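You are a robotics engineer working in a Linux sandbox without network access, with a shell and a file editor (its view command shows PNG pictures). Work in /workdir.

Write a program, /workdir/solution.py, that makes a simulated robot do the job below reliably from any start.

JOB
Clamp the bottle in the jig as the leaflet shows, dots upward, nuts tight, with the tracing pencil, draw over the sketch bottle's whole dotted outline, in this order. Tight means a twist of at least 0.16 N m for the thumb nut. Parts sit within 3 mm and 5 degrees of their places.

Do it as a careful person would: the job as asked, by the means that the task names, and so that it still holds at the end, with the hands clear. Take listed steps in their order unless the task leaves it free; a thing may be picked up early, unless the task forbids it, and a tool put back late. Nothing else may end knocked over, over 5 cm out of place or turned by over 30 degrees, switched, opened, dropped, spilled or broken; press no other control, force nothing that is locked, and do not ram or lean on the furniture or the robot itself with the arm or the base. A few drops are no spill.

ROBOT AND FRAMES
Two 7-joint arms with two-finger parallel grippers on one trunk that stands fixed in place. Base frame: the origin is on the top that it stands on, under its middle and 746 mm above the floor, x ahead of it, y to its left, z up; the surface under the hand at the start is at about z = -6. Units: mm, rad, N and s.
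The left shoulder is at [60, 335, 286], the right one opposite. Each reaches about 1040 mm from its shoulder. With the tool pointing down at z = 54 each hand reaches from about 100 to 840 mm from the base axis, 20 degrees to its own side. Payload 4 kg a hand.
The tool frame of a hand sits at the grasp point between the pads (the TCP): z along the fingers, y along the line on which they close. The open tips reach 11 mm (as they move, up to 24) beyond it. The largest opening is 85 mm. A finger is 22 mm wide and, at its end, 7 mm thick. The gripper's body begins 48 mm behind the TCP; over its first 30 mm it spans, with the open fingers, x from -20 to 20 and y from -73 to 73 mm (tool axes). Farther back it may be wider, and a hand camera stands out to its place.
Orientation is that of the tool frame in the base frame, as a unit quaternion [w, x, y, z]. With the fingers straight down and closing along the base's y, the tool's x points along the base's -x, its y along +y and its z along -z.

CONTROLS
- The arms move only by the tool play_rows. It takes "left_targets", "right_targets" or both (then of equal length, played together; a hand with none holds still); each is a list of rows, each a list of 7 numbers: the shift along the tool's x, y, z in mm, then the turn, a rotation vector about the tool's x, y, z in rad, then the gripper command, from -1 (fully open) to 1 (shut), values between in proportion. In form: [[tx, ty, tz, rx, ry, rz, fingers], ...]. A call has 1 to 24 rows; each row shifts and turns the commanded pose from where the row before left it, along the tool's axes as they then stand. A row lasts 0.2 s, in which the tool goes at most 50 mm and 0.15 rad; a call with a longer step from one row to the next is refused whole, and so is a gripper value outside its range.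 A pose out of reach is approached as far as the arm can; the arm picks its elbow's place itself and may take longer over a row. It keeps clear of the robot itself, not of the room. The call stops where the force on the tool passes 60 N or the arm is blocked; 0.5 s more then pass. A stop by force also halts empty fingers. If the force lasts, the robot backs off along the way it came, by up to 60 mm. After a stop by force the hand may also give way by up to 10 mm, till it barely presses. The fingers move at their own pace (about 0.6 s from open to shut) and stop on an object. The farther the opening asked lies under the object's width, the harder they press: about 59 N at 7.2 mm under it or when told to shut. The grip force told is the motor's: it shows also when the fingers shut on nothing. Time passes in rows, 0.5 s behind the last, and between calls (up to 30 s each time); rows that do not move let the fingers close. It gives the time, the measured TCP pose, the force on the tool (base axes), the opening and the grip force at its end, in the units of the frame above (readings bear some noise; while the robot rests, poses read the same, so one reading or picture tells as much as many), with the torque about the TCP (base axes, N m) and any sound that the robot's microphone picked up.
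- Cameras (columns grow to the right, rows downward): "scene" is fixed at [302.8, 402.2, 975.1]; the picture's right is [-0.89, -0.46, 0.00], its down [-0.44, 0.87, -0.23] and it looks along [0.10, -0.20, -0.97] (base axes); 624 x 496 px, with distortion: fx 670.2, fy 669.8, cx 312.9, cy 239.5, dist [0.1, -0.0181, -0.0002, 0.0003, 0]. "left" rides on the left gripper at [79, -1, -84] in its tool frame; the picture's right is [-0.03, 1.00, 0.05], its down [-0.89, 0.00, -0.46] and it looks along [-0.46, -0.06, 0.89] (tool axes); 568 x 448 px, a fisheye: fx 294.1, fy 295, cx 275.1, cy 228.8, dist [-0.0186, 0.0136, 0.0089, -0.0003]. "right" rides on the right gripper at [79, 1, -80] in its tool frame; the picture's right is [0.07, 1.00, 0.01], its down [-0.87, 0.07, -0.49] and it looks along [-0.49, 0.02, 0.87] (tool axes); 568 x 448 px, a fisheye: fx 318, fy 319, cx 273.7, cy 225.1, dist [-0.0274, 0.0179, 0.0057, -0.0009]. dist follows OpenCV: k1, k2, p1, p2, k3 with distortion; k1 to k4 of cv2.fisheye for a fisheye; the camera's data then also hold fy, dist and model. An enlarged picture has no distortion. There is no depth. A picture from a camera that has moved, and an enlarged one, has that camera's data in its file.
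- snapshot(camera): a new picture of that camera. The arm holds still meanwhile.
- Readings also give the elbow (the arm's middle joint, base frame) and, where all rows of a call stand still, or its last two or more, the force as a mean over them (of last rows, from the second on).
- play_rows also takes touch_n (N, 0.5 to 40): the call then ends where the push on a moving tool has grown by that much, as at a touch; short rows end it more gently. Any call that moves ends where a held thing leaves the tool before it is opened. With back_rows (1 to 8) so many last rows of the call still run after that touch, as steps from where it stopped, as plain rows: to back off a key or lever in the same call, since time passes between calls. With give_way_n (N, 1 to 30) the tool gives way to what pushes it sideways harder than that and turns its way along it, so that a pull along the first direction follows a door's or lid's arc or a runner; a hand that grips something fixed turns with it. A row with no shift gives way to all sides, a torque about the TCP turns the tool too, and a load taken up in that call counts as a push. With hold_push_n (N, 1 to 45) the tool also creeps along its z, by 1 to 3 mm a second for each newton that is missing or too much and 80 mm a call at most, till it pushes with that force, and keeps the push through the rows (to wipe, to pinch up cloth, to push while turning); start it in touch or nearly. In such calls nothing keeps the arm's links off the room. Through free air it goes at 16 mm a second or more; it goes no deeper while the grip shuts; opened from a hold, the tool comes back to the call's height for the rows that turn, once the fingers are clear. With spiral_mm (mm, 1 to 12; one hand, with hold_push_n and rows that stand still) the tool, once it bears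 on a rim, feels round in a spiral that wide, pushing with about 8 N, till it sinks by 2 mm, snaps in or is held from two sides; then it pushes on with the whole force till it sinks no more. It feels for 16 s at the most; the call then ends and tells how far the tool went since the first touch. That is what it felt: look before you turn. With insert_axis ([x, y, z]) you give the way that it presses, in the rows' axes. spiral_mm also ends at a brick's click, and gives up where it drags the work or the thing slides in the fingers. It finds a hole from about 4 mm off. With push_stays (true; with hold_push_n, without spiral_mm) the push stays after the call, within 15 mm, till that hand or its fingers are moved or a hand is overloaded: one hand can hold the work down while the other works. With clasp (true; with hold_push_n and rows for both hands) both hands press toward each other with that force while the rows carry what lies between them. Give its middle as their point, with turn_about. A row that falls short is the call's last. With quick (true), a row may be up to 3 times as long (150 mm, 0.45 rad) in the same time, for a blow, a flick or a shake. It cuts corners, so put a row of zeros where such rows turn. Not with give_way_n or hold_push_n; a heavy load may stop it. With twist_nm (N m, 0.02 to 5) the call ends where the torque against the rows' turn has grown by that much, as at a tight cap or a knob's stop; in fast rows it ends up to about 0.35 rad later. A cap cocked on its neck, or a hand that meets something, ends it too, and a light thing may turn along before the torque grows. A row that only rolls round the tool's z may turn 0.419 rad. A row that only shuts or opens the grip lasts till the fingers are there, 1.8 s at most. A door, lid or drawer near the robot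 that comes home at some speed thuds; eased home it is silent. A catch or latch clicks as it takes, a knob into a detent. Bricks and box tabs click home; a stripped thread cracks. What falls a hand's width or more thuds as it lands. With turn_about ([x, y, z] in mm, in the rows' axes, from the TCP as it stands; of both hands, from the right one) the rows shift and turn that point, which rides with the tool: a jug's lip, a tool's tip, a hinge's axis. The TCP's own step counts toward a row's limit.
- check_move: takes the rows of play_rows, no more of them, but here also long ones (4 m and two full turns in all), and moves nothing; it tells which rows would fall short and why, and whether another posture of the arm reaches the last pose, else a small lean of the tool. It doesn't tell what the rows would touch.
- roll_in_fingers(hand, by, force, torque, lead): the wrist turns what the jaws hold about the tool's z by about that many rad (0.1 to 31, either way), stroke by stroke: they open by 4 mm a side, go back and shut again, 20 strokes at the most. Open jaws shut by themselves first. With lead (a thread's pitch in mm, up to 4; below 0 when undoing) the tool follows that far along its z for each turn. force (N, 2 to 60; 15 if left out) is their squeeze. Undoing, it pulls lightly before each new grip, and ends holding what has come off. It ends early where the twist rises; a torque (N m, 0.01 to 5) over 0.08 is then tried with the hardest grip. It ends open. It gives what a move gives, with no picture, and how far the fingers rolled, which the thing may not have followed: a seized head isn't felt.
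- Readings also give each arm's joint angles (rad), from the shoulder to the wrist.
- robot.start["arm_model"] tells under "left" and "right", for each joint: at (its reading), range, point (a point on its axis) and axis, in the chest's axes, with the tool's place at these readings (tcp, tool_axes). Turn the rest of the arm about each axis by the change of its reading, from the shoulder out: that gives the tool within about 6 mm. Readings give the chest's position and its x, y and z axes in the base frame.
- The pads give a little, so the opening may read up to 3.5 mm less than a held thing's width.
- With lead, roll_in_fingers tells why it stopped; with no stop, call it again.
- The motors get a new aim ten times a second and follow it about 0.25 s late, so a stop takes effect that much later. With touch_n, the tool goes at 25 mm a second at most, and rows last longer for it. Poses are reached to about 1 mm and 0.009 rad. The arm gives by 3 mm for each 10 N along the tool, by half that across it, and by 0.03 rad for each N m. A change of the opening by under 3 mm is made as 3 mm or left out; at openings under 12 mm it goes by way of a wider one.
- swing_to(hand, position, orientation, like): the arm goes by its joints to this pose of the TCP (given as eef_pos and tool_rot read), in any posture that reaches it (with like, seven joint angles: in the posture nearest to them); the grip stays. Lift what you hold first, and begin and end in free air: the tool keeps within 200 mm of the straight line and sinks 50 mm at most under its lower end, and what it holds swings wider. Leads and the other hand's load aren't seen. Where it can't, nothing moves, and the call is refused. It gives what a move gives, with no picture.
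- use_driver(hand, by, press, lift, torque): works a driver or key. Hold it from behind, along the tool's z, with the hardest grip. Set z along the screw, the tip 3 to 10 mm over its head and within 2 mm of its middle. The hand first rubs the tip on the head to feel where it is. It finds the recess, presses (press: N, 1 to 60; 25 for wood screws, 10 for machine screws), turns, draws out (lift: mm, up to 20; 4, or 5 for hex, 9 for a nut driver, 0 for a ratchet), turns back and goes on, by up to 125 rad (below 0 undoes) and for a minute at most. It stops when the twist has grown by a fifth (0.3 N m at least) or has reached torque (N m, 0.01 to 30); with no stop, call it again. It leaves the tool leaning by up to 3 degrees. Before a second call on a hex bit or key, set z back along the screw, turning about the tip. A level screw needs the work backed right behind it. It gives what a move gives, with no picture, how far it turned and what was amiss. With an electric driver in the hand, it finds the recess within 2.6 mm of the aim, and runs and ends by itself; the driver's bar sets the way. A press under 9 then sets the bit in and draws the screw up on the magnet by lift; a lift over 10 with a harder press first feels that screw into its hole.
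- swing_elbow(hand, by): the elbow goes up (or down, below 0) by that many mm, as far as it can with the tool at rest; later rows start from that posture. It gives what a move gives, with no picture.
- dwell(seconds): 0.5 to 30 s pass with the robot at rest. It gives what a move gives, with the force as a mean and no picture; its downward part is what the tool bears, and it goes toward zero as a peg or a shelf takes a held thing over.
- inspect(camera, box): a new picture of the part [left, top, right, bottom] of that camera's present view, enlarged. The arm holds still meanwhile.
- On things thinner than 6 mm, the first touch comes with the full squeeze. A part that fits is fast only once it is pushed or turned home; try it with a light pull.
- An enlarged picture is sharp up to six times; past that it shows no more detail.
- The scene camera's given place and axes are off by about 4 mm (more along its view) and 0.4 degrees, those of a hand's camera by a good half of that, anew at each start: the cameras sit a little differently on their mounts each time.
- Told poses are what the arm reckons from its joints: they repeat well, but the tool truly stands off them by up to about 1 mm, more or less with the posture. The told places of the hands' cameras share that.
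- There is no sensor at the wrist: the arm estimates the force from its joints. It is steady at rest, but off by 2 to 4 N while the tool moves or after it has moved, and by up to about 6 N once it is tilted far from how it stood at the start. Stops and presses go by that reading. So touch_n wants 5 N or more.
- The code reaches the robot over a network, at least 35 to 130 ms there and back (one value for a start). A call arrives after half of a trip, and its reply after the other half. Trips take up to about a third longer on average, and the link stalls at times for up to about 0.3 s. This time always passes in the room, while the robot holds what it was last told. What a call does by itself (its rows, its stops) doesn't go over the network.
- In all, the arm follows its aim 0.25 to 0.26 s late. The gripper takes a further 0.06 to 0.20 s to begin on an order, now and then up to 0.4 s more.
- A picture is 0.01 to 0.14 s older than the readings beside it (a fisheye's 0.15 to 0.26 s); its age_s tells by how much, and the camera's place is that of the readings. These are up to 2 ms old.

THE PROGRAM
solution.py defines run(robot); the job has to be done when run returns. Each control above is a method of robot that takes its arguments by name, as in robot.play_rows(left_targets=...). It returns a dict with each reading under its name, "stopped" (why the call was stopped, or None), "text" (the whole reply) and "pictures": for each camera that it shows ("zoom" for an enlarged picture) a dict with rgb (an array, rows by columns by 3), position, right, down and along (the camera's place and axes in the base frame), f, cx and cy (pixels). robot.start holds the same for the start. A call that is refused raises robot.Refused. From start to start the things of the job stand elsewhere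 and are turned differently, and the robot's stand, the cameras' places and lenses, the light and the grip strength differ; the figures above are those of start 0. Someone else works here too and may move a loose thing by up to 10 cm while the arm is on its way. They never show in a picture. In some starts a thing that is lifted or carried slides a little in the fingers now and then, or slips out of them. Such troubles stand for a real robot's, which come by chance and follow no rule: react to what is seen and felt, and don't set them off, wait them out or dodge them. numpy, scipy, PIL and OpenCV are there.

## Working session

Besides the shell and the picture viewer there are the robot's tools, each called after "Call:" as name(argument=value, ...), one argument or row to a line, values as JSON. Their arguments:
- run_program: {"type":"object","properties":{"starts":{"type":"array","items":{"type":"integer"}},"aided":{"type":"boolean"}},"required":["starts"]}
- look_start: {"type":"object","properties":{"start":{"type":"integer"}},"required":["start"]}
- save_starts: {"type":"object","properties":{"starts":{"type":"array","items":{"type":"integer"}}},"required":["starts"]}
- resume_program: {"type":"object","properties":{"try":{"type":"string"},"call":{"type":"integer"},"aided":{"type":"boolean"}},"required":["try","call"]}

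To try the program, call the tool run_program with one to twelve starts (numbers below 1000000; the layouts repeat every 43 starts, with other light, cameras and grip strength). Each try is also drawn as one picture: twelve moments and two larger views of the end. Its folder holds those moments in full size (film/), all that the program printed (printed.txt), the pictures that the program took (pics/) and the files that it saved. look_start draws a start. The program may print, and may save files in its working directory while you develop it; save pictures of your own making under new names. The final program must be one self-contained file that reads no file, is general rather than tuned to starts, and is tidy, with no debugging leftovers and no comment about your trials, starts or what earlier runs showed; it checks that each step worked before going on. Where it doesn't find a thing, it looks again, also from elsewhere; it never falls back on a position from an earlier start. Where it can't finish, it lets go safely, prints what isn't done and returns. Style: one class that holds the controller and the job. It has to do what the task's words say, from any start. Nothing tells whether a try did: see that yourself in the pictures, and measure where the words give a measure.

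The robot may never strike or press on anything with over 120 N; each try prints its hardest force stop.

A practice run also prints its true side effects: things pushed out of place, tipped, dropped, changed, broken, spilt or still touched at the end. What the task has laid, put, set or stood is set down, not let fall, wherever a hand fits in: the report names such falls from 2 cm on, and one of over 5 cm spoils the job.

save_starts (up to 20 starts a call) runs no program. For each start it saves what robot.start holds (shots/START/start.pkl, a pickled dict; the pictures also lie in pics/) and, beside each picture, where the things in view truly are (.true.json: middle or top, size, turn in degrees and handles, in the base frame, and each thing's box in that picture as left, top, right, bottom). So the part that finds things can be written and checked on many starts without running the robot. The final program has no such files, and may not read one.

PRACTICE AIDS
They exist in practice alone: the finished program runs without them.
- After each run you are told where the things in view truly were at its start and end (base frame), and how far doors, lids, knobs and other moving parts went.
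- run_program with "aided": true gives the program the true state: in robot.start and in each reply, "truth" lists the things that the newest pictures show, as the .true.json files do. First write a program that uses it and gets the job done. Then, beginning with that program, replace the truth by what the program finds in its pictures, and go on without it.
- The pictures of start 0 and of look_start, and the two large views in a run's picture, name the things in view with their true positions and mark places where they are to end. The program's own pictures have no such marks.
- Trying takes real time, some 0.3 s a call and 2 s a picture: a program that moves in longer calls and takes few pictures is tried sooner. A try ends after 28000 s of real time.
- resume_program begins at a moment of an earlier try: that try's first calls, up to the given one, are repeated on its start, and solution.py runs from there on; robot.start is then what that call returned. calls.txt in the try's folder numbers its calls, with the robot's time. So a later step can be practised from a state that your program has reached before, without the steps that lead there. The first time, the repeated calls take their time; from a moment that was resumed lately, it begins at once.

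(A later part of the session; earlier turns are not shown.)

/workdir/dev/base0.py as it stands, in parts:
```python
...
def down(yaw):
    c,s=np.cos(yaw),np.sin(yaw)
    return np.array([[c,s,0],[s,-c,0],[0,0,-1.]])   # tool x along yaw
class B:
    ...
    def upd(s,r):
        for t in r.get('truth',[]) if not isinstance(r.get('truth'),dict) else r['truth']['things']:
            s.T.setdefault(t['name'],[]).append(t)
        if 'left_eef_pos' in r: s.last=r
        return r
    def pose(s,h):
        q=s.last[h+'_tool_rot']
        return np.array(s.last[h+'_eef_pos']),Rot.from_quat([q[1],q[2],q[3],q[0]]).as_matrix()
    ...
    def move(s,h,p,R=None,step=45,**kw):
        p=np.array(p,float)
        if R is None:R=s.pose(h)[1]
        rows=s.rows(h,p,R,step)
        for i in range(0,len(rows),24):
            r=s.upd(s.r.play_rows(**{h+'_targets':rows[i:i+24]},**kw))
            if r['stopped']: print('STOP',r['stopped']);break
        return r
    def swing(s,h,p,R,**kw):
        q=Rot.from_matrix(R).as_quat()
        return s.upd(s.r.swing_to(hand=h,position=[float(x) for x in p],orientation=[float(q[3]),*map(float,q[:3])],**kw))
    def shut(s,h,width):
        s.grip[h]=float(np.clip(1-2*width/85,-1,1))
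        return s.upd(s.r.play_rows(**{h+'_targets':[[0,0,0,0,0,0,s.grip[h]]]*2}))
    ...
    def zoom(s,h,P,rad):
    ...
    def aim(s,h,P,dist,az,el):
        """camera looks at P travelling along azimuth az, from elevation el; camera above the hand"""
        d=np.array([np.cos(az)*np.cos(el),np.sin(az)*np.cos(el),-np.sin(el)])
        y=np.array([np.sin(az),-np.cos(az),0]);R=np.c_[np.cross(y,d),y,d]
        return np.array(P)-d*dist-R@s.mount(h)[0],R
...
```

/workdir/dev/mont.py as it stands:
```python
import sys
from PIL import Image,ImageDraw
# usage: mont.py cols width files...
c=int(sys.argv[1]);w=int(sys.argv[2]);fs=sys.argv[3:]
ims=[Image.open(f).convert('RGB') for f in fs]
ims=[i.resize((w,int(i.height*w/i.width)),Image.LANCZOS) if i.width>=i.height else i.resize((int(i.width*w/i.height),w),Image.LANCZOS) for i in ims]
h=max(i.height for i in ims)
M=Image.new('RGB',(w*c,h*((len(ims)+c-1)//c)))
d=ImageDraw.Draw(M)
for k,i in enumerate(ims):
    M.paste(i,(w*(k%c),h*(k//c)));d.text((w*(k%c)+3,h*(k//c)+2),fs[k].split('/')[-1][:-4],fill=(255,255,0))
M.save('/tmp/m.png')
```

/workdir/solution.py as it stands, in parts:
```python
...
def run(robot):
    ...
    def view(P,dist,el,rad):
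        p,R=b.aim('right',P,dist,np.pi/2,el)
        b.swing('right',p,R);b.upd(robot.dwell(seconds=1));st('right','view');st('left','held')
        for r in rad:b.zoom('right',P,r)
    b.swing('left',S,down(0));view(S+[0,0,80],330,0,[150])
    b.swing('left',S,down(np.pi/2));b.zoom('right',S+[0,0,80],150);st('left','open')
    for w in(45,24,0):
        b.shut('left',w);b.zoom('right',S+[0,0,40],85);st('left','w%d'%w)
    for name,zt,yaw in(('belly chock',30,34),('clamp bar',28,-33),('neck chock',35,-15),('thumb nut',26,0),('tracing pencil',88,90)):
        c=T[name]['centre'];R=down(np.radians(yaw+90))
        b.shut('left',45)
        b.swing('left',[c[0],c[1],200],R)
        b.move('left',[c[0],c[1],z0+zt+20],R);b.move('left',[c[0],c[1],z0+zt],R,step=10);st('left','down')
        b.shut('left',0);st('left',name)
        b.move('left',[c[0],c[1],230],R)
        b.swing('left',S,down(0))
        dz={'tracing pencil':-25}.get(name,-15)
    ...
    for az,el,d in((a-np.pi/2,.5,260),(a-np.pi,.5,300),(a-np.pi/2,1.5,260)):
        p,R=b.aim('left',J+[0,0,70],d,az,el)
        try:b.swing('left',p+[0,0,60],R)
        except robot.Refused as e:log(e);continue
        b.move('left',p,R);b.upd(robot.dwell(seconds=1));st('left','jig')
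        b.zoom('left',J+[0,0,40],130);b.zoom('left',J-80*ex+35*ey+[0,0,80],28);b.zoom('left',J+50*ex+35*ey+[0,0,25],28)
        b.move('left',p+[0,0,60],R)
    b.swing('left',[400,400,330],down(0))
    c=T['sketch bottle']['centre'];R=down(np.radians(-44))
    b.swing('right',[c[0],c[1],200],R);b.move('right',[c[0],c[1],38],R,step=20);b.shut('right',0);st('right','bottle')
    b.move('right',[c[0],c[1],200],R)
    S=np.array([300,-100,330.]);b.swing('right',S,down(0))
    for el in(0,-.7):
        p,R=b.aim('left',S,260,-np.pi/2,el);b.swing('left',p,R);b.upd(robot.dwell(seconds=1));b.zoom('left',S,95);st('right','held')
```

```bash
cd /workdir/runs/006_start0; cat log.txt; cat calls.txt | tr '\n' ';'; cd pics; python3 /workdir/dev/mont.py 3 480 *zoom.png
```

```text
view 16.0 None [395.9, -117.6, 404.3] [-0.136, 0.416, 0.695, 0.57] 85.1 0.0 [3.8, 4.0, -3.6] [1.841, -1.059, 1.094, 2.262, 0.382, 0.361, 1.33]
held 16.0 None [330.0, 230.4, 329.5] [-0.001, 1.0, 0.002, 0.0] 85.1 0.0 [0.0, -1.0, -0.8] [0.363, -0.045, 0.012, 1.833, 0.002, 1.356, -0.354]
open 21.3 None [330.1, 230.3, 330.1] [0.001, 0.708, 0.706, -0.001] 85.1 0.0 [-0.1, -0.5, -0.7] [0.293, -0.045, -0.051, 1.829, -0.005, 1.358, -1.913]
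w45 22.8 None [330.1, 230.3, 330.1] [0.001, 0.708, 0.706, -0.001] 45.2 0.1 [0.0, -0.5, -0.8] [0.293, -0.045, -0.051, 1.829, -0.005, 1.358, -1.913]
w24 24.2 None [330.1, 230.3, 330.1] [0.0, 0.708, 0.706, -0.001] 24.4 0.0 [-0.1, -0.5, -0.5] [0.293, -0.045, -0.051, 1.829, -0.005, 1.358, -1.913]
w0 25.6 None [330.1, 230.3, 330.1] [0.001, 0.708, 0.706, -0.001] 0.0 42.8 [0.0, -0.6, -0.5] [0.293, -0.045, -0.051, 1.829, -0.005, 1.358, -1.913]
down 31.7 None [421.2, 429.4, 24.0] [0.0, 0.469, 0.883, 0.0] 44.9 0.1 [-0.1, -0.7, -0.4] [-0.169, 0.642, 0.143, 2.103, -0.215, 0.412, -1.682]
belly chock 33.0 None [421.0, 429.2, 23.8] [0.002, 0.469, 0.883, 0.003] 0.0 47.3 [-0.6, -0.2, -0.9] [-0.169, 0.639, 0.141, 2.112, -0.216, 0.396, -1.681]
view 48.0 None [329.2, 112.0, 235.3] [-0.5, 0.5, 0.5, 0.5] 85.1 0.0 [3.8, 2.8, -7.2] [0.028, 1.019, -0.578, 2.321, 1.121, -1.166, 0.298]
held 48.0 None [329.9, 229.8, 330.5] [0.0, 1.0, 0.001, 0.003] 0.0 47.6 [0.6, 0.3, -1.3] [0.312, -0.049, -0.037, 1.831, 0.0, 1.354, -0.351]
1 2.5 s play_rows;2 9.4 s swing_to;3 14.5 s swing_to;4 16.0 s dwell;5 16.1 s inspect;6 21.3 s swing_to;7 21.4 s inspect;8 22.8 s play_rows;9 22.8 s inspect;10 24.2 s play_rows;11 24.3 s inspect;12 25.6 s play_rows;13 25.7 s inspect;14 27.1 s play_rows;15 29.1 s swing_to;16 30.5 s play_rows;17 31.7 s play_rows;18 33.0 s play_rows;19 34.7 s play_rows;20 39.6 s swing_to;21 46.4 s swing_to;22 48.0 s dwell;23 48.1 s inspect;
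```

View /tmp/m.png

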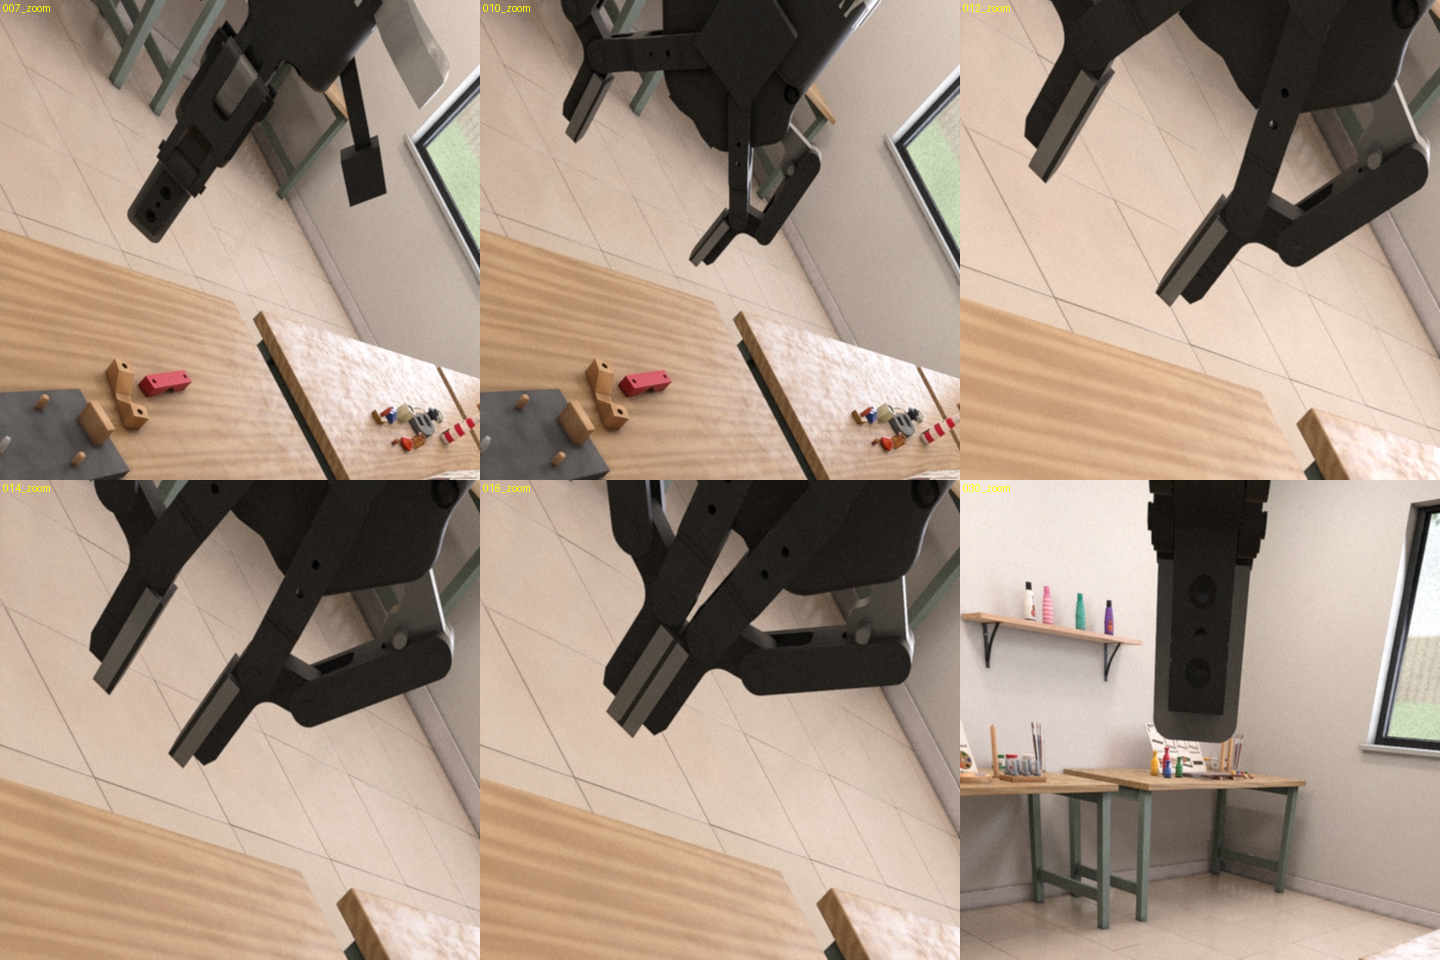

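```bash
cd /workdir; cat > dev/spy.py <<'E'
import json,time,os,glob,numpy as np
class Spy:
    """dev-only proxy: logs every call, its reply and the picture file it made"""
    def __init__(s,robot):
        s._r=robot;s.start=robot.start;s.Refused=robot.Refused;s._f=open('spy.jsonl','w');s._n=0;s._t=time.time();s.truth=robot.start.get('truth')
        s._log('start',{},robot.start)
    def _log(s,name,kw,r):
        d={k:v for k,v in r.items() if k not in('pictures',)}
        if 'left_eef_pos' in d:d.pop('text',None)
        if r.get('truth'):s.truth=r['truth']
        if r.get('pictures'):
            fs=sorted(glob.glob('pics/*.png'),key=lambda f:int(f[5:].split('_')[0]))
            if fs:
                d['file']=fs[-1]
                for p in r['pictures'].values():p['file']=fs[-1]
        s._f.write(json.dumps({'n':s._n,'real':round(time.time()-s._t,1),'call':name,'kw':kw,'r':d},default=lambda o:o.tolist() if hasattr(o,'tolist') else str(o))+'\n');s._f.flush()
    def note(s,*a):
        s._f.write(json.dumps({'n':s._n,'note':' '.join(str(x) for x in a)})+'\n');s._f.flush()
    def __getattr__(s,name):
        f=getattr(s._r,name)
        def g(**kw):
            s._n+=1
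            try:r=f(**kw)
            except s._r.Refused as e:
                s._log(name,kw,{'refused':str(e)});raise
            s._log(name,kw,r);return r
        return g
E
cat > dev/show.py <<'E'
import sys,json,glob,os,numpy as np
# show.py rundir [from to] [-n notes only] [-j joints]
a=[x for x in sys.argv[1:] if not x.startswith('-')]
d=a[0] if os.path.isdir(a[0]) else sorted(glob.glob('/workdir/runs/'+a[0]+'*'))[-1]
lo,hi=(int(a[1]),int(a[2])) if len(a)>2 else (0,1e9)
std={'stopped','time','truth','taken','file','chest position','chest axes','arm_model','text'}
f=lambda v,n=1:'['+','.join(f'{x:.{n}f}' for x in v)+']'
for l in open(d+'/spy.jsonl'):
    e=json.loads(l)
    if not lo<=e['n']<=hi:continue
    if 'note' in e:print(e['n'],'#',e['note']);continue
    r=e['r'];kw=e['kw']
    ex={k:v for k,v in r.items() if k not in std and not k.startswith(('left_','right_')) and 'joints allow' not in k}
    if '-n' in sys.argv and (e['call']=='check_move' or not r.get('refused')):continue
    if e['call'] in('inspect','snapshot') and not r.get('refused'):
        if '-p' in sys.argv:print(e['n'],r.get('file'),kw['camera'])
        continue
    h=kw.get('hand') or ('left' if 'left_targets' in kw else 'right' if 'right_targets' in kw else None) or globals().get('h') or 'left'
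    s=f"{e['n']} {e['call'][:6]} {h[0]} "+' '.join(f'{k}={v}' for k,v in kw.items() if k not in('hand','left_targets','right_targets','orientation','like','position'))
    if h+'_eef_pos' in r:
        s+=f" t{r['time']} {f(r[h+'_eef_pos'])} F{f(r[h+'_wrist_force'])} o{r[h+'_opening']}/{r[h+'_finger_force']:.0f}"
        if '-j' in sys.argv:s+=' q'+f(r[h+'_joint angles'],2)
        if '-t' in sys.argv:s+=' T'+f(r[h+'_torque'],2)
        if '-q' in sys.argv:s+=' '+f(r[h+'_tool_rot'],3)
    if r.get('stopped'):s+=' STOP:'+str(r['stopped'])
    if ex:s+=' '+str(ex)
    print(s)
E
cp dev/base0.py solution.py; cat >> solution.py <<'E'
def run(robot):
    import sys;sys.path.insert(0,'/workdir/dev')
    from spy import Spy
    robot=Spy(robot)
    b=B(robot);T={k:v[0] for k,v in b.T.items()};z0=-6
    b.move('right',[350,-150,380])
    S=np.array([400,300,380.])
    def view(P,dist,el,rad):
        for az in(1.2,1.57,.8):
            p,R=b.aim('right',P,dist,az,el)
            try:
                for _ in range(3):
                    b.swing('right',p,R)
                    if np.linalg.norm(b.pose('right')[0]-p)<5:break
                break
            except robot.Refused:pass
        b.upd(robot.dwell(seconds=1))
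        for r in rad:b.zoom('right',P,r)
    Y=1.2-np.pi/2
    b.swing('left',S,down(Y));view(S+[0,0,60],380,0,[150])
    b.swing('left',S,down(Y+np.pi/2));b.zoom('right',S+[0,0,60],150)
    for w in(45,24,0):
        b.shut('left',w);b.zoom('right',S+[0,0,40],85);robot.snapshot(camera='left')
    view(S,200,0,[])
    for name,zt in(('belly chock',30),('clamp bar',28),('neck chock',35),('thumb nut',26),('tracing pencil',88)):
        c=T[name]['centre'];R=down(np.radians(T[name]['yaw']+90)) if name[0]!='t' else down(np.pi/2)
        b.shut('left',45)
        b.swing('left',[c[0],c[1],220],R)
        b.move('left',[c[0],c[1],z0+zt+80],R)
        tr=robot.snapshot(camera='left')['truth']
        t=min((t for t in tr if t['name']==name),key=lambda t:np.linalg.norm(np.subtract(t['centre'],c)));c=t['centre']
        if name[0]!='t':R=down(np.radians(t['yaw']+90))
        b.move('left',[c[0],c[1],z0+zt+80],R);b.upd(robot.dwell(seconds=1));b.zoom('left',c,25 if 'nut' in name else 60)
        b.move('left',[c[0],c[1],z0+zt+20],R);b.move('left',[c[0],c[1],z0+zt],R,step=10)
        b.shut('left',0);robot.note(name)
        b.move('left',[c[0],c[1],260],R)
        b.swing('left',S,down(Y))
        dz={'tracing pencil':-25}.get(name,-15)
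        view(S+[0,0,dz],200,0,[25 if 'nut' in name else 60])
        b.zoom('left',S+[0,0,dz],25 if 'nut' in name else 60)
        view(S+[0,0,dz],200,-.5,[25 if 'nut' in name else 60])
        b.swing('left',[c[0],c[1],280],R)
        b.move('left',[c[0],c[1],z0+zt+45],R);b.move('left',[c[0],c[1],z0+zt],R,step=5,touch_n=10)
        b.shut('left',45);b.move('left',[c[0],c[1],220],R)
        if name=='clamp bar' or name=='thumb nut':b.swing('right',[330,-250,380],down(2.))
    b.swing('right',[330,-250,380],down(2.))
    a=np.radians(52);J=np.array([343,252,z0]);ex=np.array([np.cos(a),np.sin(a),0]);ey=np.array([-ex[1],ex[0],0])
    for az,el,d in((a-np.pi/2,.8,260),(a-np.pi,.9,300),(a-np.pi/2,1.5,260)):
        p,R=b.aim('left',J+[0,0,70],d,az,el)
        try:b.swing('left',p+[0,0,60],R)
        except robot.Refused as e:continue
        b.move('left',p,R);b.upd(robot.dwell(seconds=1))
        b.zoom('left',J+[0,0,40],130);b.zoom('left',J-80*ex+35*ey+[0,0,80],32);b.zoom('left',J+50*ex+35*ey+[0,0,25],28)
        b.move('left',p+[0,0,60],R)
    b.swing('left',[400,400,330],down(0))
    c=T['sketch bottle']['centre'];R=down(np.radians(-44))
    b.swing('right',[c[0],c[1],200],R);b.move('right',[c[0],c[1],38],R,step=20);b.shut('right',0)
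    b.move('right',[c[0],c[1],200],R)
    S=np.array([350,-300,380.]);b.swing('right',S,down(-1.2+np.pi/2))
    for el in(0,-.5):
        p,R=b.aim('left',S,260,-1.2,el);b.swing('left',p,R);b.upd(robot.dwell(seconds=1));b.zoom('left',S,95)
E
```

```text
(no output)
```

Call:
run_program(
  starts=[0],
  aided=true,
)

```text
start 0: the program crashed; ended at 150 s after 94 calls; force stops 0; side effects: jig chock neck is still touched; picture: runs/007_start0/film.png
truly, at the start (base frame, mm): jig base middle [343.0, 252.0, 44.0], turned 52.0 degrees; belly chock middle [421.0, 430.0, 9.0], turned 34.0 degrees; neck chock middle [383.0, 109.0, 14.0], turned -15.0 degrees; sketch bottle middle [118.0, 115.0, 33.0], turned -134.0 degrees; clamp bar middle [466.0, 514.0, 6.0], turned -33.0 degrees; thumb nut middle [518.0, 288.0, 1.0], turned -144.0 degrees; thumb nut middle [612.0, 292.0, 1.0], turned 29.0 degrees; tracing pencil middle [235.0, -17.0, 62.0], turned -27.0 degrees; sketching leaflet middle [561.0, -5.0, 130.0], turned -146.0 degrees; pencil block middle [235.0, -17.0, 17.0], turned -134.0 degrees; bottle rest middle [124.0, 108.0, 11.0], turned 136.0 degrees
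truly, at the end (base frame, mm): jig base middle [343.0, 252.0, 44.0], turned 52.0 degrees; belly chock middle [420.0, 429.0, 9.0], turned 34.0 degrees; neck chock middle [352.0, 323.0, 365.0], turned -117.0 degrees; sketch bottle middle [118.0, 115.0, 33.0], turned -134.0 degrees; clamp bar middle [466.0, 515.0, 6.0], turned -33.0 degrees; thumb nut middle [518.0, 288.0, 1.0], turned -144.0 degrees; thumb nut middle [612.0, 292.0, 1.0], turned 29.0 degrees; tracing pencil middle [235.0, -17.0, 62.0], turned -27.0 degrees; sketching leaflet middle [561.0, -5.0, 130.0], turned -146.0 degrees; pencil block middle [235.0, -17.0, 17.0], turned -134.0 degrees; bottle rest middle [124.0, 108.0, 11.0], turned 136.0 degrees
Traceback (most recent call last):
  File "solution.py", line 113, in run
    b.swing('left',[c[0],c[1],280],R)
    ~~~~~~~^^^^^^^^^^^^^^^^^^^^^^^^^^
  File "solution.py", line 38, in swing
    return s.upd(s.r.swing_to(hand=h,position=[float(x) for x in p],orientation=[float(q[3]),*map(float,q[:3])],**kw))
                 ~~~~~~~~~~~~^^^^^^^^^^^^^^^^^^^^^^^^^^^^^^^^^^^^^^^^^^^^^^^^^^^^^^^^^^^^^^^^^^^^^^^^^^^^^^^^^^^^^^^^
  File "/workdir/dev/spy.py", line 23, in g
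    try:r=f(**kw)
          ~^^^^^^
Refused: it found no way there; nothing moved
```

```bash
cd /workdir; python3 dev/show.py 007 | grep -v "dwell" | grep "swing\|STOP\|touch\|/[2-9]" | cut -c1-330 | head -40; tail -1 runs/007*/spy.jsonl | cut -c1-100; cd runs/007*/pics; ls *zoom.png | tr '\n' ' '; ls *left.png
```

```text
2 swing_ l  t11.2 [400.2,299.9,380.1] F[0.5,0.1,0.2] o85.1/0
3 swing_ r  {'refused': 'it found no way there; nothing moved'}
4 swing_ r  t17.4 [399.6,2.1,360.7] F[4.2,3.0,-6.3] o85.1/0
7 swing_ l  t24.4 [400.0,300.4,379.9] F[0.1,-0.9,-1.0] o85.1/0
15 play_r l  t28.7 [399.9,300.4,379.8] F[0.0,-0.8,-1.0] o0.0/43
18 swing_ r  t33.2 [357.2,189.8,300.8] F[3.8,4.3,-5.2] o85.1/0
21 swing_ l  t38.3 [420.4,430.5,220.1] F[0.6,-0.6,-0.8] o44.9/0
29 play_r l  t45.4 [421.7,430.6,24.2] F[-0.4,-0.9,-0.2] o24.1/58
30 play_r l  t47.1 [419.9,430.0,260.5] F[0.4,-1.4,-1.1] o24.1/59
31 swing_ l  t53.8 [400.0,299.8,380.1] F[-0.6,-0.2,-1.2] o24.1/59
32 swing_ r  t54.9 [356.7,189.8,285.9] F[4.3,4.2,-5.2] o85.1/0
36 swing_ r  {'refused': 'it found no way there; nothing moved'}
37 swing_ r  {'refused': 'it found no way there; nothing moved'}
38 swing_ r  {'refused': 'it found no way there; nothing moved'}
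41 swing_ l  t65.0 [420.7,429.6,280.1] F[0.2,-1.0,-0.7] o24.1/59
42 play_r l  t66.5 [421.4,431.0,68.8] F[-0.5,-0.8,-0.4] o24.1/59
43 play_r l touch_n=10 t68.9 [420.0,429.0,24.5] F[-0.1,-0.9,-0.8] o24.1/59
47 swing_ l  t76.1 [466.3,513.7,219.8] F[-0.2,-0.5,-1.1] o44.9/0
55 play_r l  t83.1 [466.3,513.4,22.2] F[0.7,-0.5,-0.3] o22.1/59
56 play_r l  t85.8 [466.4,514.6,258.8] F[0.7,-1.0,-0.2] o22.1/59
57 swing_ l  t90.1 [400.9,300.1,380.3] F[0.5,-0.5,-0.4] o22.1/59
58 swing_ r  t90.9 [356.7,189.7,285.7] F[4.5,4.1,-5.3] o85.1/0
62 swing_ r  {'refused': 'it found no way there; nothing moved'}
63 swing_ r  {'refused': 'it found no way there; nothing moved'}
64 swing_ r  {'refused': 'it found no way there; nothing moved'}
67 swing_ l  t97.4 [466.3,514.6,279.9] F[0.5,-0.6,0.1] o22.1/60
68 play_r l  t99.7 [466.8,514.3,67.5] F[0.0,-0.8,-0.1] o22.1/59
69 play_r l touch_n=10 t102.3 [465.5,514.2,22.4] F[0.1,-1.0,0.6] o22.1/58
72 swing_ r  t114.9 [329.9,-249.5,380.4] F[0.7,1.6,-2.3] o85.1/0
74 swing_ l  t120.3 [383.5,109.1,219.4] F[0.6,-0.3,-0.9] o44.6/0
82 play_r l  t128.7 [369.9,82.4,29.6] F[-0.9,0.3,3.5] o22.4/59
83 play_r l  t130.5 [370.6,82.0,259.8] F[0.6,-0.9,-1.1] o22.4/58
84 swing_ l  t137.1 [400.3,299.9,380.4] F[-0.1,-1.0,-1.2] o22.4/59
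85 swing_ r  t146.1 [356.4,190.0,285.6] F[4.4,4.0,-5.7] o85.1/0
89 swing_ r  {'refused': 'it found no way there; nothing moved'}
90 swing_ r  {'refused': 'it found no way there; nothing moved'}
91 swing_ r  {'refused': 'it found no way there; nothing moved'}
94 swing_ l  {'refused': 'it found no way there; nothing moved'}
{"n": 94, "real": 146.8, "call": "swing_to", "kw": {"hand": "left", "position": [370.0, 82.0, 280.0]
008_zoom.png 011_zoom.png 013_zoom.png 016_zoom.png 019_zoom.png 031_zoom.png 041_zoom.png 042_zoom.png 047_zoom.png 062_zoom.png 072_zoom.png 073_zoom.png 078_zoom.png 095_zoom.png 106_zoom.png 107_zoom.png 112_zoom.png 000_left.png
014_left.png
017_left.png
020_left.png
028_left.png
059_left.png
092_left.png
```

```bash
cd /workdir/runs/007*/pics; python3 /workdir/dev/mont.py 4 440 008_zoom.png 011_zoom.png 016_zoom.png 017_left.png 031_zoom.png 041_zoom.png 042_zoom.png 072_zoom.png 073_zoom.png 095_zoom.png 106_zoom.png 107_zoom.png
```

```text
(no output)
```

View /tmp/m.png

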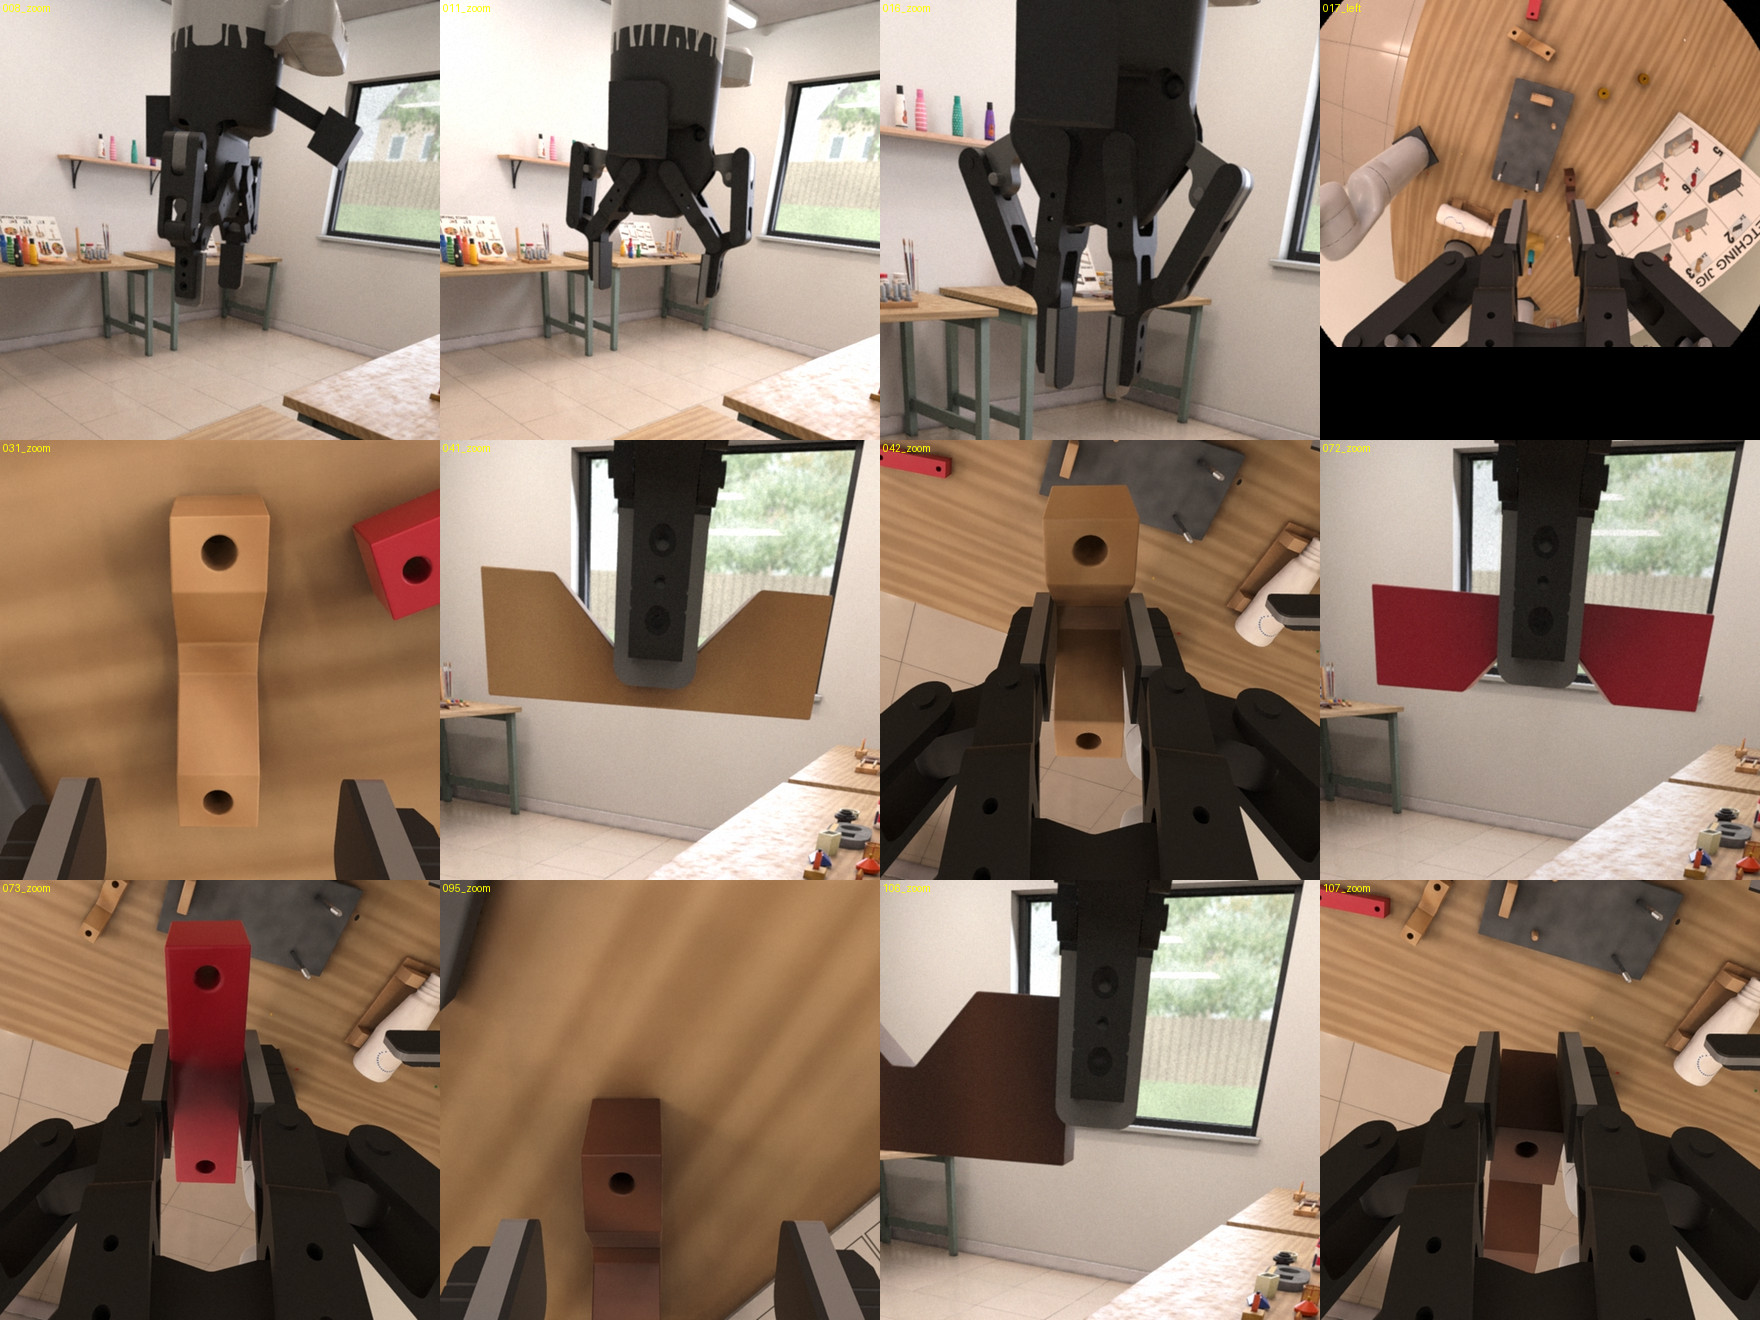

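```bash
cd /workdir
cp dev/base0.py solution.py; cat >> solution.py <<'E'
def run(robot):
    import sys;sys.path.insert(0,'/workdir/dev')
    from spy import Spy
    robot=Spy(robot)
    b=B(robot);T={k:v[0] for k,v in b.T.items()};z0=-6
    b.move('right',[350,-150,380])
    S=np.array([400,300,380.])
    def view(P,dist,el,rad):
        for az in(1.2,1.57,.8):
            p,R=b.aim('right',P,dist,az,el)
            try:
                for _ in range(3):
                    b.swing('right',p,R)
                    if np.linalg.norm(b.pose('right')[0]-p)<5:break
                break
            except robot.Refused:pass
        b.upd(robot.dwell(seconds=1))
        for r in rad:b.zoom('right',P,r)
    Y=1.2-np.pi/2
    a=np.radians(52);J=np.array([343,252,z0]);ex=np.array([np.cos(a),np.sin(a),0]);ey=np.array([-ex[1],ex[0],0])
    b.swing('right',[330,-300,380],down(2.))
    for az,el,d in((a-np.pi/2,.8,260),(a-np.pi,.9,300),(a-np.pi/2,1.5,260)):
        p,R=b.aim('left',J+[0,0,70],d,az,el)
        try:b.swing('left',p+[0,0,60],R)
        except robot.Refused as e:continue
        b.move('left',p,R);b.upd(robot.dwell(seconds=1))
        b.zoom('left',J+[0,0,40],130);b.zoom('left',J-80*ex+35*ey+[0,0,80],32);b.zoom('left',J+45*ex+35*ey+[0,0,25],28)
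        b.move('left',p+[0,0,60],R)
    for name,zt in(('thumb nut',26),('tracing pencil',88)):
        c=T[name]['centre'];R=down(np.pi/2)
        b.shut('left',45)
        b.swing('left',[c[0],c[1],260],R)
        b.move('left',[c[0],c[1],z0+zt+80],R);b.upd(robot.dwell(seconds=1))
        tr=robot.snapshot(camera='left')['truth']
        t=min((t for t in tr if t['name']==name),key=lambda t:np.linalg.norm(np.subtract(t['centre'],c)));c=t['centre']
        b.move('left',[c[0],c[1],z0+zt+80],R);b.upd(robot.dwell(seconds=1));b.zoom('left',c,25 if 'nut' in name else 60)
        b.move('left',[c[0],c[1],z0+zt+20],R);b.move('left',[c[0],c[1],z0+zt],R,step=10)
        b.shut('left',0);robot.note(name)
        b.move('left',[c[0],c[1],z0+zt+50],R,step=10);b.upd(robot.dwell(seconds=1));b.zoom('left',[c[0],c[1],50],45)
        b.move('left',[c[0],c[1],280],R)
        b.swing('left',S,down(Y))
        dz={'tracing pencil':-25}.get(name,-15)
        view(S+[0,0,dz],200,0,[25 if 'nut' in name else 60])
        b.move('left',S,down(Y+np.pi/2));b.upd(robot.dwell(seconds=1))
        b.zoom('right',S+[0,0,dz],25 if 'nut' in name else 65)
        if 'pencil' in name:b.zoom('right',S+[0,0,-65],20);b.zoom('left',S+[0,0,-65],20)
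        b.move('left',S+[0,0,110]);b.upd(robot.dwell(seconds=1))
        b.zoom('right',S+[0,0,dz+110],25 if 'nut' in name else 60)
        b.swing('right',[330,-300,380],down(2.))
        b.swing('left',[c[0],c[1],280],R)
        b.move('left',[c[0],c[1],z0+zt+45],R);b.move('left',[c[0],c[1],z0+zt],R,step=5,touch_n=10)
        b.shut('left',45);b.move('left',[c[0],c[1],260],R)
    b.swing('left',[400,400,330],down(0))
    c=T['sketch bottle']['centre'];R=down(np.radians(-44))
    b.swing('right',[c[0],c[1],200],R);b.move('right',[c[0],c[1],130],R);b.upd(robot.dwell(seconds=1));b.zoom('right',c,100)
    b.move('right',[c[0],c[1],38],R,step=20);b.shut('right',0)
    b.move('right',[c[0],c[1],200],R);b.upd(robot.dwell(seconds=1));robot.snapshot(camera='right')
    S=np.array([400,-300,380.]);b.swing('right',S,down(-1.2+np.pi/2))
    p,R=b.aim('left',S,260,-1.3,0);b.swing('left',p,R);b.upd(robot.dwell(seconds=1));b.zoom('left',S,95)
E
```

```text
(no output)
```

Call:
run_program(
  starts=[0],
  aided=true,
)

```text
start 0: the program crashed; ended at 77 s after 42 calls; force stops 0; side effects: jig nut is still touched; picture: runs/008_start0/film.png
truly, at the start (base frame, mm): jig base middle [343.0, 252.0, 44.0], turned 52.0 degrees; belly chock middle [421.0, 430.0, 9.0], turned 34.0 degrees; neck chock middle [383.0, 109.0, 14.0], turned -15.0 degrees; sketch bottle middle [118.0, 115.0, 33.0], turned -134.0 degrees; clamp bar middle [466.0, 514.0, 6.0], turned -33.0 degrees; thumb nut middle [518.0, 288.0, 1.0], turned -144.0 degrees; thumb nut middle [612.0, 292.0, 1.0], turned 29.0 degrees; tracing pencil middle [235.0, -17.0, 62.0], turned -27.0 degrees; sketching leaflet middle [561.0, -5.0, 130.0], turned -146.0 degrees; pencil block middle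 [235.0, -17.0, 17.0], turned -134.0 degrees; bottle rest middle [124.0, 108.0, 11.0], turned 136.0 degrees
truly, at the end (base frame, mm): jig base middle [343.0, 252.0, 44.0], turned 52.0 degrees; belly chock middle [421.0, 430.0, 9.0], turned 34.0 degrees; neck chock middle [383.0, 109.0, 14.0], turned -15.0 degrees; sketch bottle middle [118.0, 115.0, 33.0], turned -134.0 degrees; clamp bar middle [466.0, 514.0, 6.0], turned -33.0 degrees; thumb nut middle [399.0, 300.0, 471.0], turned -165.0 degrees; thumb nut middle [612.0, 292.0, 1.0], turned 29.0 degrees; sketching leaflet middle [561.0, -5.0, 130.0], turned -146.0 degrees; bottle rest middle [124.0, 108.0, 11.0], turned 136.0 degrees
Traceback (most recent call last):
  File "solution.py", line 119, in run
    b.zoom('right',S+[0,0,dz+110],25 if 'nut' in name else 60)
    ~~~~~~^^^^^^^^^^^^^^^^^^^^^^^^^^^^^^^^^^^^^^^^^^^^^^^^^^^^
  File "solution.py", line 55, in zoom
    return s.r.inspect(camera=h,box=[int(x) for x in b])['pictures']['zoom']
           ~~~~~~~~~~~^^^^^^^^^^^^^^^^^^^^^^^^^^^^^^^^^^
  File "/workdir/dev/spy.py", line 23, in g
    try:r=f(**kw)
          ~^^^^^^
Refused: -61 is not a number from 0 to 448
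```

```bash
cd /workdir; python3 - <<'E'
s=open('solution.py').read()
s=s.replace("""        b.move('left',S+[0,0,110]);b.upd(robot.dwell(seconds=1))
        b.zoom('right',S+[0,0,dz+110],25 if 'nut' in name else 60)
""","""        if 'nut' in name:
            Rt=Rot.from_rotvec(-1.1*np.array([np.cos(Y),np.sin(Y),0])).as_matrix()@b.pose('left')[1]
            b.move('left',S,Rt);b.upd(robot.dwell(seconds=1))
            b.zoom('right',S+Rt[:,2]*20,25)
""")
a=s.index("    for az,el,d in(");e=s.index("    for name,zt in")
s=s[:a]+s[e:]
open('solution.py','w').write(s)
E
```

```text
(no output)
```

Call:
run_program(
  starts=[0],
  aided=true,
)

```text
start 0: the program ran to its end; ended at 178 s after 77 calls; force stops 0; side effects: jig bottle is still touched; picture: runs/009_start0/film.png
truly, at the start (base frame, mm): jig base middle [343.0, 252.0, 44.0], turned 52.0 degrees; belly chock middle [421.0, 430.0, 9.0], turned 34.0 degrees; neck chock middle [383.0, 109.0, 14.0], turned -15.0 degrees; sketch bottle middle [118.0, 115.0, 33.0], turned -134.0 degrees; clamp bar middle [466.0, 514.0, 6.0], turned -33.0 degrees; thumb nut middle [518.0, 288.0, 1.0], turned -144.0 degrees; thumb nut middle [612.0, 292.0, 1.0], turned 29.0 degrees; tracing pencil middle [235.0, -17.0, 62.0], turned -27.0 degrees; sketching leaflet middle [561.0, -5.0, 130.0], turned -146.0 degrees; pencil block middle [235.0, -17.0, 17.0], turned -134.0 degrees; bottle rest middle [124.0, 108.0, 11.0], turned 136.0 degrees
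truly, at the end (base frame, mm): jig base middle [343.0, 252.0, 44.0], turned 52.0 degrees; belly chock middle [421.0, 430.0, 9.0], turned 34.0 degrees; neck chock middle [383.0, 109.0, 14.0], turned -15.0 degrees; sketch bottle middle [400.0, -300.0, 375.0], turned -69.0 degrees; clamp bar middle [466.0, 514.0, 6.0], turned -33.0 degrees; thumb nut middle [518.0, 288.0, 1.0], turned -144.0 degrees; thumb nut middle [612.0, 292.0, 1.0], turned 29.0 degrees; tracing pencil middle [236.0, -17.0, 62.0], turned 50.0 degrees; pencil block middle [235.0, -17.0, 17.0], turned -134.0 degrees; sketching leaflet middle [561.0, -5.0, 130.0], turned -146.0 degrees; acrylic tub middle [278.0, -444.0, 29.0], turned -169.0 degrees; art brush middle [151.0, -493.0, 123.0], turned -69.0 degrees; art brush middle [143.0, -503.0, 124.0], turned -63.0 degrees; art brush middle [124.0, -502.0, 124.0], turned -114.0 degrees; art brush middle [115.0, -494.0, 124.0], turned -146.0 degrees; acrylic tub middle [279.0, -514.0, 29.0], turned -147.0 degrees
```

```bash
cd /workdir; ls runs/008*/pics/*zoom.png runs/009*/pics/*[mt].png | tr '\n' ' '; python3 dev/show.py 009 | grep "STOP\|refus\|touch\|/[2-9]" | cut -c1-200
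```

```text
runs/008_start0/pics/008_zoom.png runs/008_start0/pics/009_zoom.png runs/008_start0/pics/010_zoom.png runs/008_start0/pics/016_zoom.png runs/008_start0/pics/017_zoom.png runs/008_start0/pics/018_zoom.png runs/008_start0/pics/030_zoom.png runs/008_start0/pics/037_zoom.png runs/008_start0/pics/044_zoom.png runs/008_start0/pics/048_zoom.png runs/009_start0/pics/000_left.png runs/009_start0/pics/000_right.png runs/009_start0/pics/009_left.png runs/009_start0/pics/012_zoom.png runs/009_start0/pics/019_zoom.png runs/009_start0/pics/027_zoom.png runs/009_start0/pics/031_zoom.png runs/009_start0/pics/034_zoom.png runs/009_start0/pics/049_left.png runs/009_start0/pics/053_zoom.png runs/009_start0/pics/060_zoom.png runs/009_start0/pics/067_zoom.png runs/009_start0/pics/071_zoom.png runs/009_start0/pics/072_zoom.png runs/009_start0/pics/073_zoom.png runs/009_start0/pics/088_zoom.png runs/009_start0/pics/094_right.png runs/009_start0/pics/099_zoom.png 13 play_r l  t17.8 [518.0,287.9,20.0] F[-0.6,-1.3,-0.5] o23.8/59
14 play_r l  t19.6 [519.2,287.9,70.6] F[-0.4,-1.2,-2.5] o23.8/58
15 dwell l seconds=1 t21.3 [518.6,287.7,70.1] F[-0.1,-1.5,-1.9] o23.8/59
17 play_r l  t22.9 [516.7,288.3,279.5] F[0.1,-0.8,-0.7] o23.8/59
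18 swing_ l  t29.4 [400.3,300.3,379.5] F[-0.6,-0.7,-0.4] o23.8/59
22 play_r l  t43.0 [400.2,300.1,380.5] F[-0.1,-1.3,-0.8] o23.8/58
23 dwell l seconds=1 t44.6 [400.2,300.2,380.3] F[-0.2,-1.4,-0.8] o23.8/59
25 play_r l  t46.8 [400.7,300.1,380.1] F[-2.1,-3.3,-0.2] o23.8/59
26 dwell l seconds=1 t48.4 [400.5,300.1,379.6] F[-1.9,-3.4,-0.3] o23.8/59
29 swing_ l  t61.7 [517.9,287.9,279.4] F[-0.4,-1.4,-1.2] o23.8/58
30 play_r l  t63.2 [518.1,288.8,65.7] F[0.0,-0.6,-1.2] o23.8/59
31 play_r l touch_n=10 t65.8 [518.2,288.2,19.9] F[0.2,-1.1,1.6] o23.8/59
44 play_r l  t82.7 [234.4,-17.1,81.8] F[0.4,-0.4,0.0] o16.8/59
45 play_r l  t84.5 [234.7,-17.4,132.5] F[1.0,-1.8,-1.0] o16.8/59
46 dwell l seconds=1 t86.0 [234.9,-17.4,132.1] F[0.9,-1.8,-0.8] o16.8/59
48 play_r l  t87.6 [234.6,-15.9,281.2] F[0.4,-0.9,-1.3] o16.8/59
49 swing_ l  t96.4 [400.3,299.3,380.2] F[-0.1,-0.7,-0.1] o16.8/59
53 play_r l  t110.1 [399.6,301.0,379.8] F[-1.0,-0.2,-0.9] o16.8/58
54 dwell l seconds=1 t111.7 [399.6,301.0,379.9] F[-1.1,-0.3,-0.8] o16.8/58
59 swing_ l  t125.4 [235.3,-16.8,279.9] F[-0.2,-0.8,-0.7] o16.8/59
60 play_r l  t126.8 [235.3,-17.1,126.9] F[0.2,0.4,0.3] o16.8/59
61 play_r l touch_n=10 t129.1 [235.3,-17.9,81.7] F[1.6,-1.2,-0.3] o16.8/59
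70 play_r r  t157.5 [117.8,114.8,37.9] F[1.3,-1.0,-0.4] o51.5/58
71 play_r r  t159.0 [118.4,114.9,200.4] F[2.2,-0.8,-1.1] o51.5/58
72 dwell r seconds=1 t160.6 [118.1,115.2,200.3] F[2.1,-0.6,-0.8] o51.5/58
74 swing_ r  t167.3 [399.9,-300.5,379.7] F[2.1,-0.7,-2.8] o51.5/58
```

```bash
cd /workdir/runs; A=008_start0/pics; B=009_start0/pics; python3 ../dev/mont.py 5 370 $A/008_zoom.png $A/009_zoom.png $A/010_zoom.png $A/016_zoom.png $B/012_zoom.png $B/019_zoom.png $B/034_zoom.png $B/053_zoom.png $B/060_zoom.png $B/071_zoom.png $B/072_zoom.png $B/073_zoom.png $B/088_zoom.png $B/094_right.png $B/099_zoom.png
```

```text
(no output)
```

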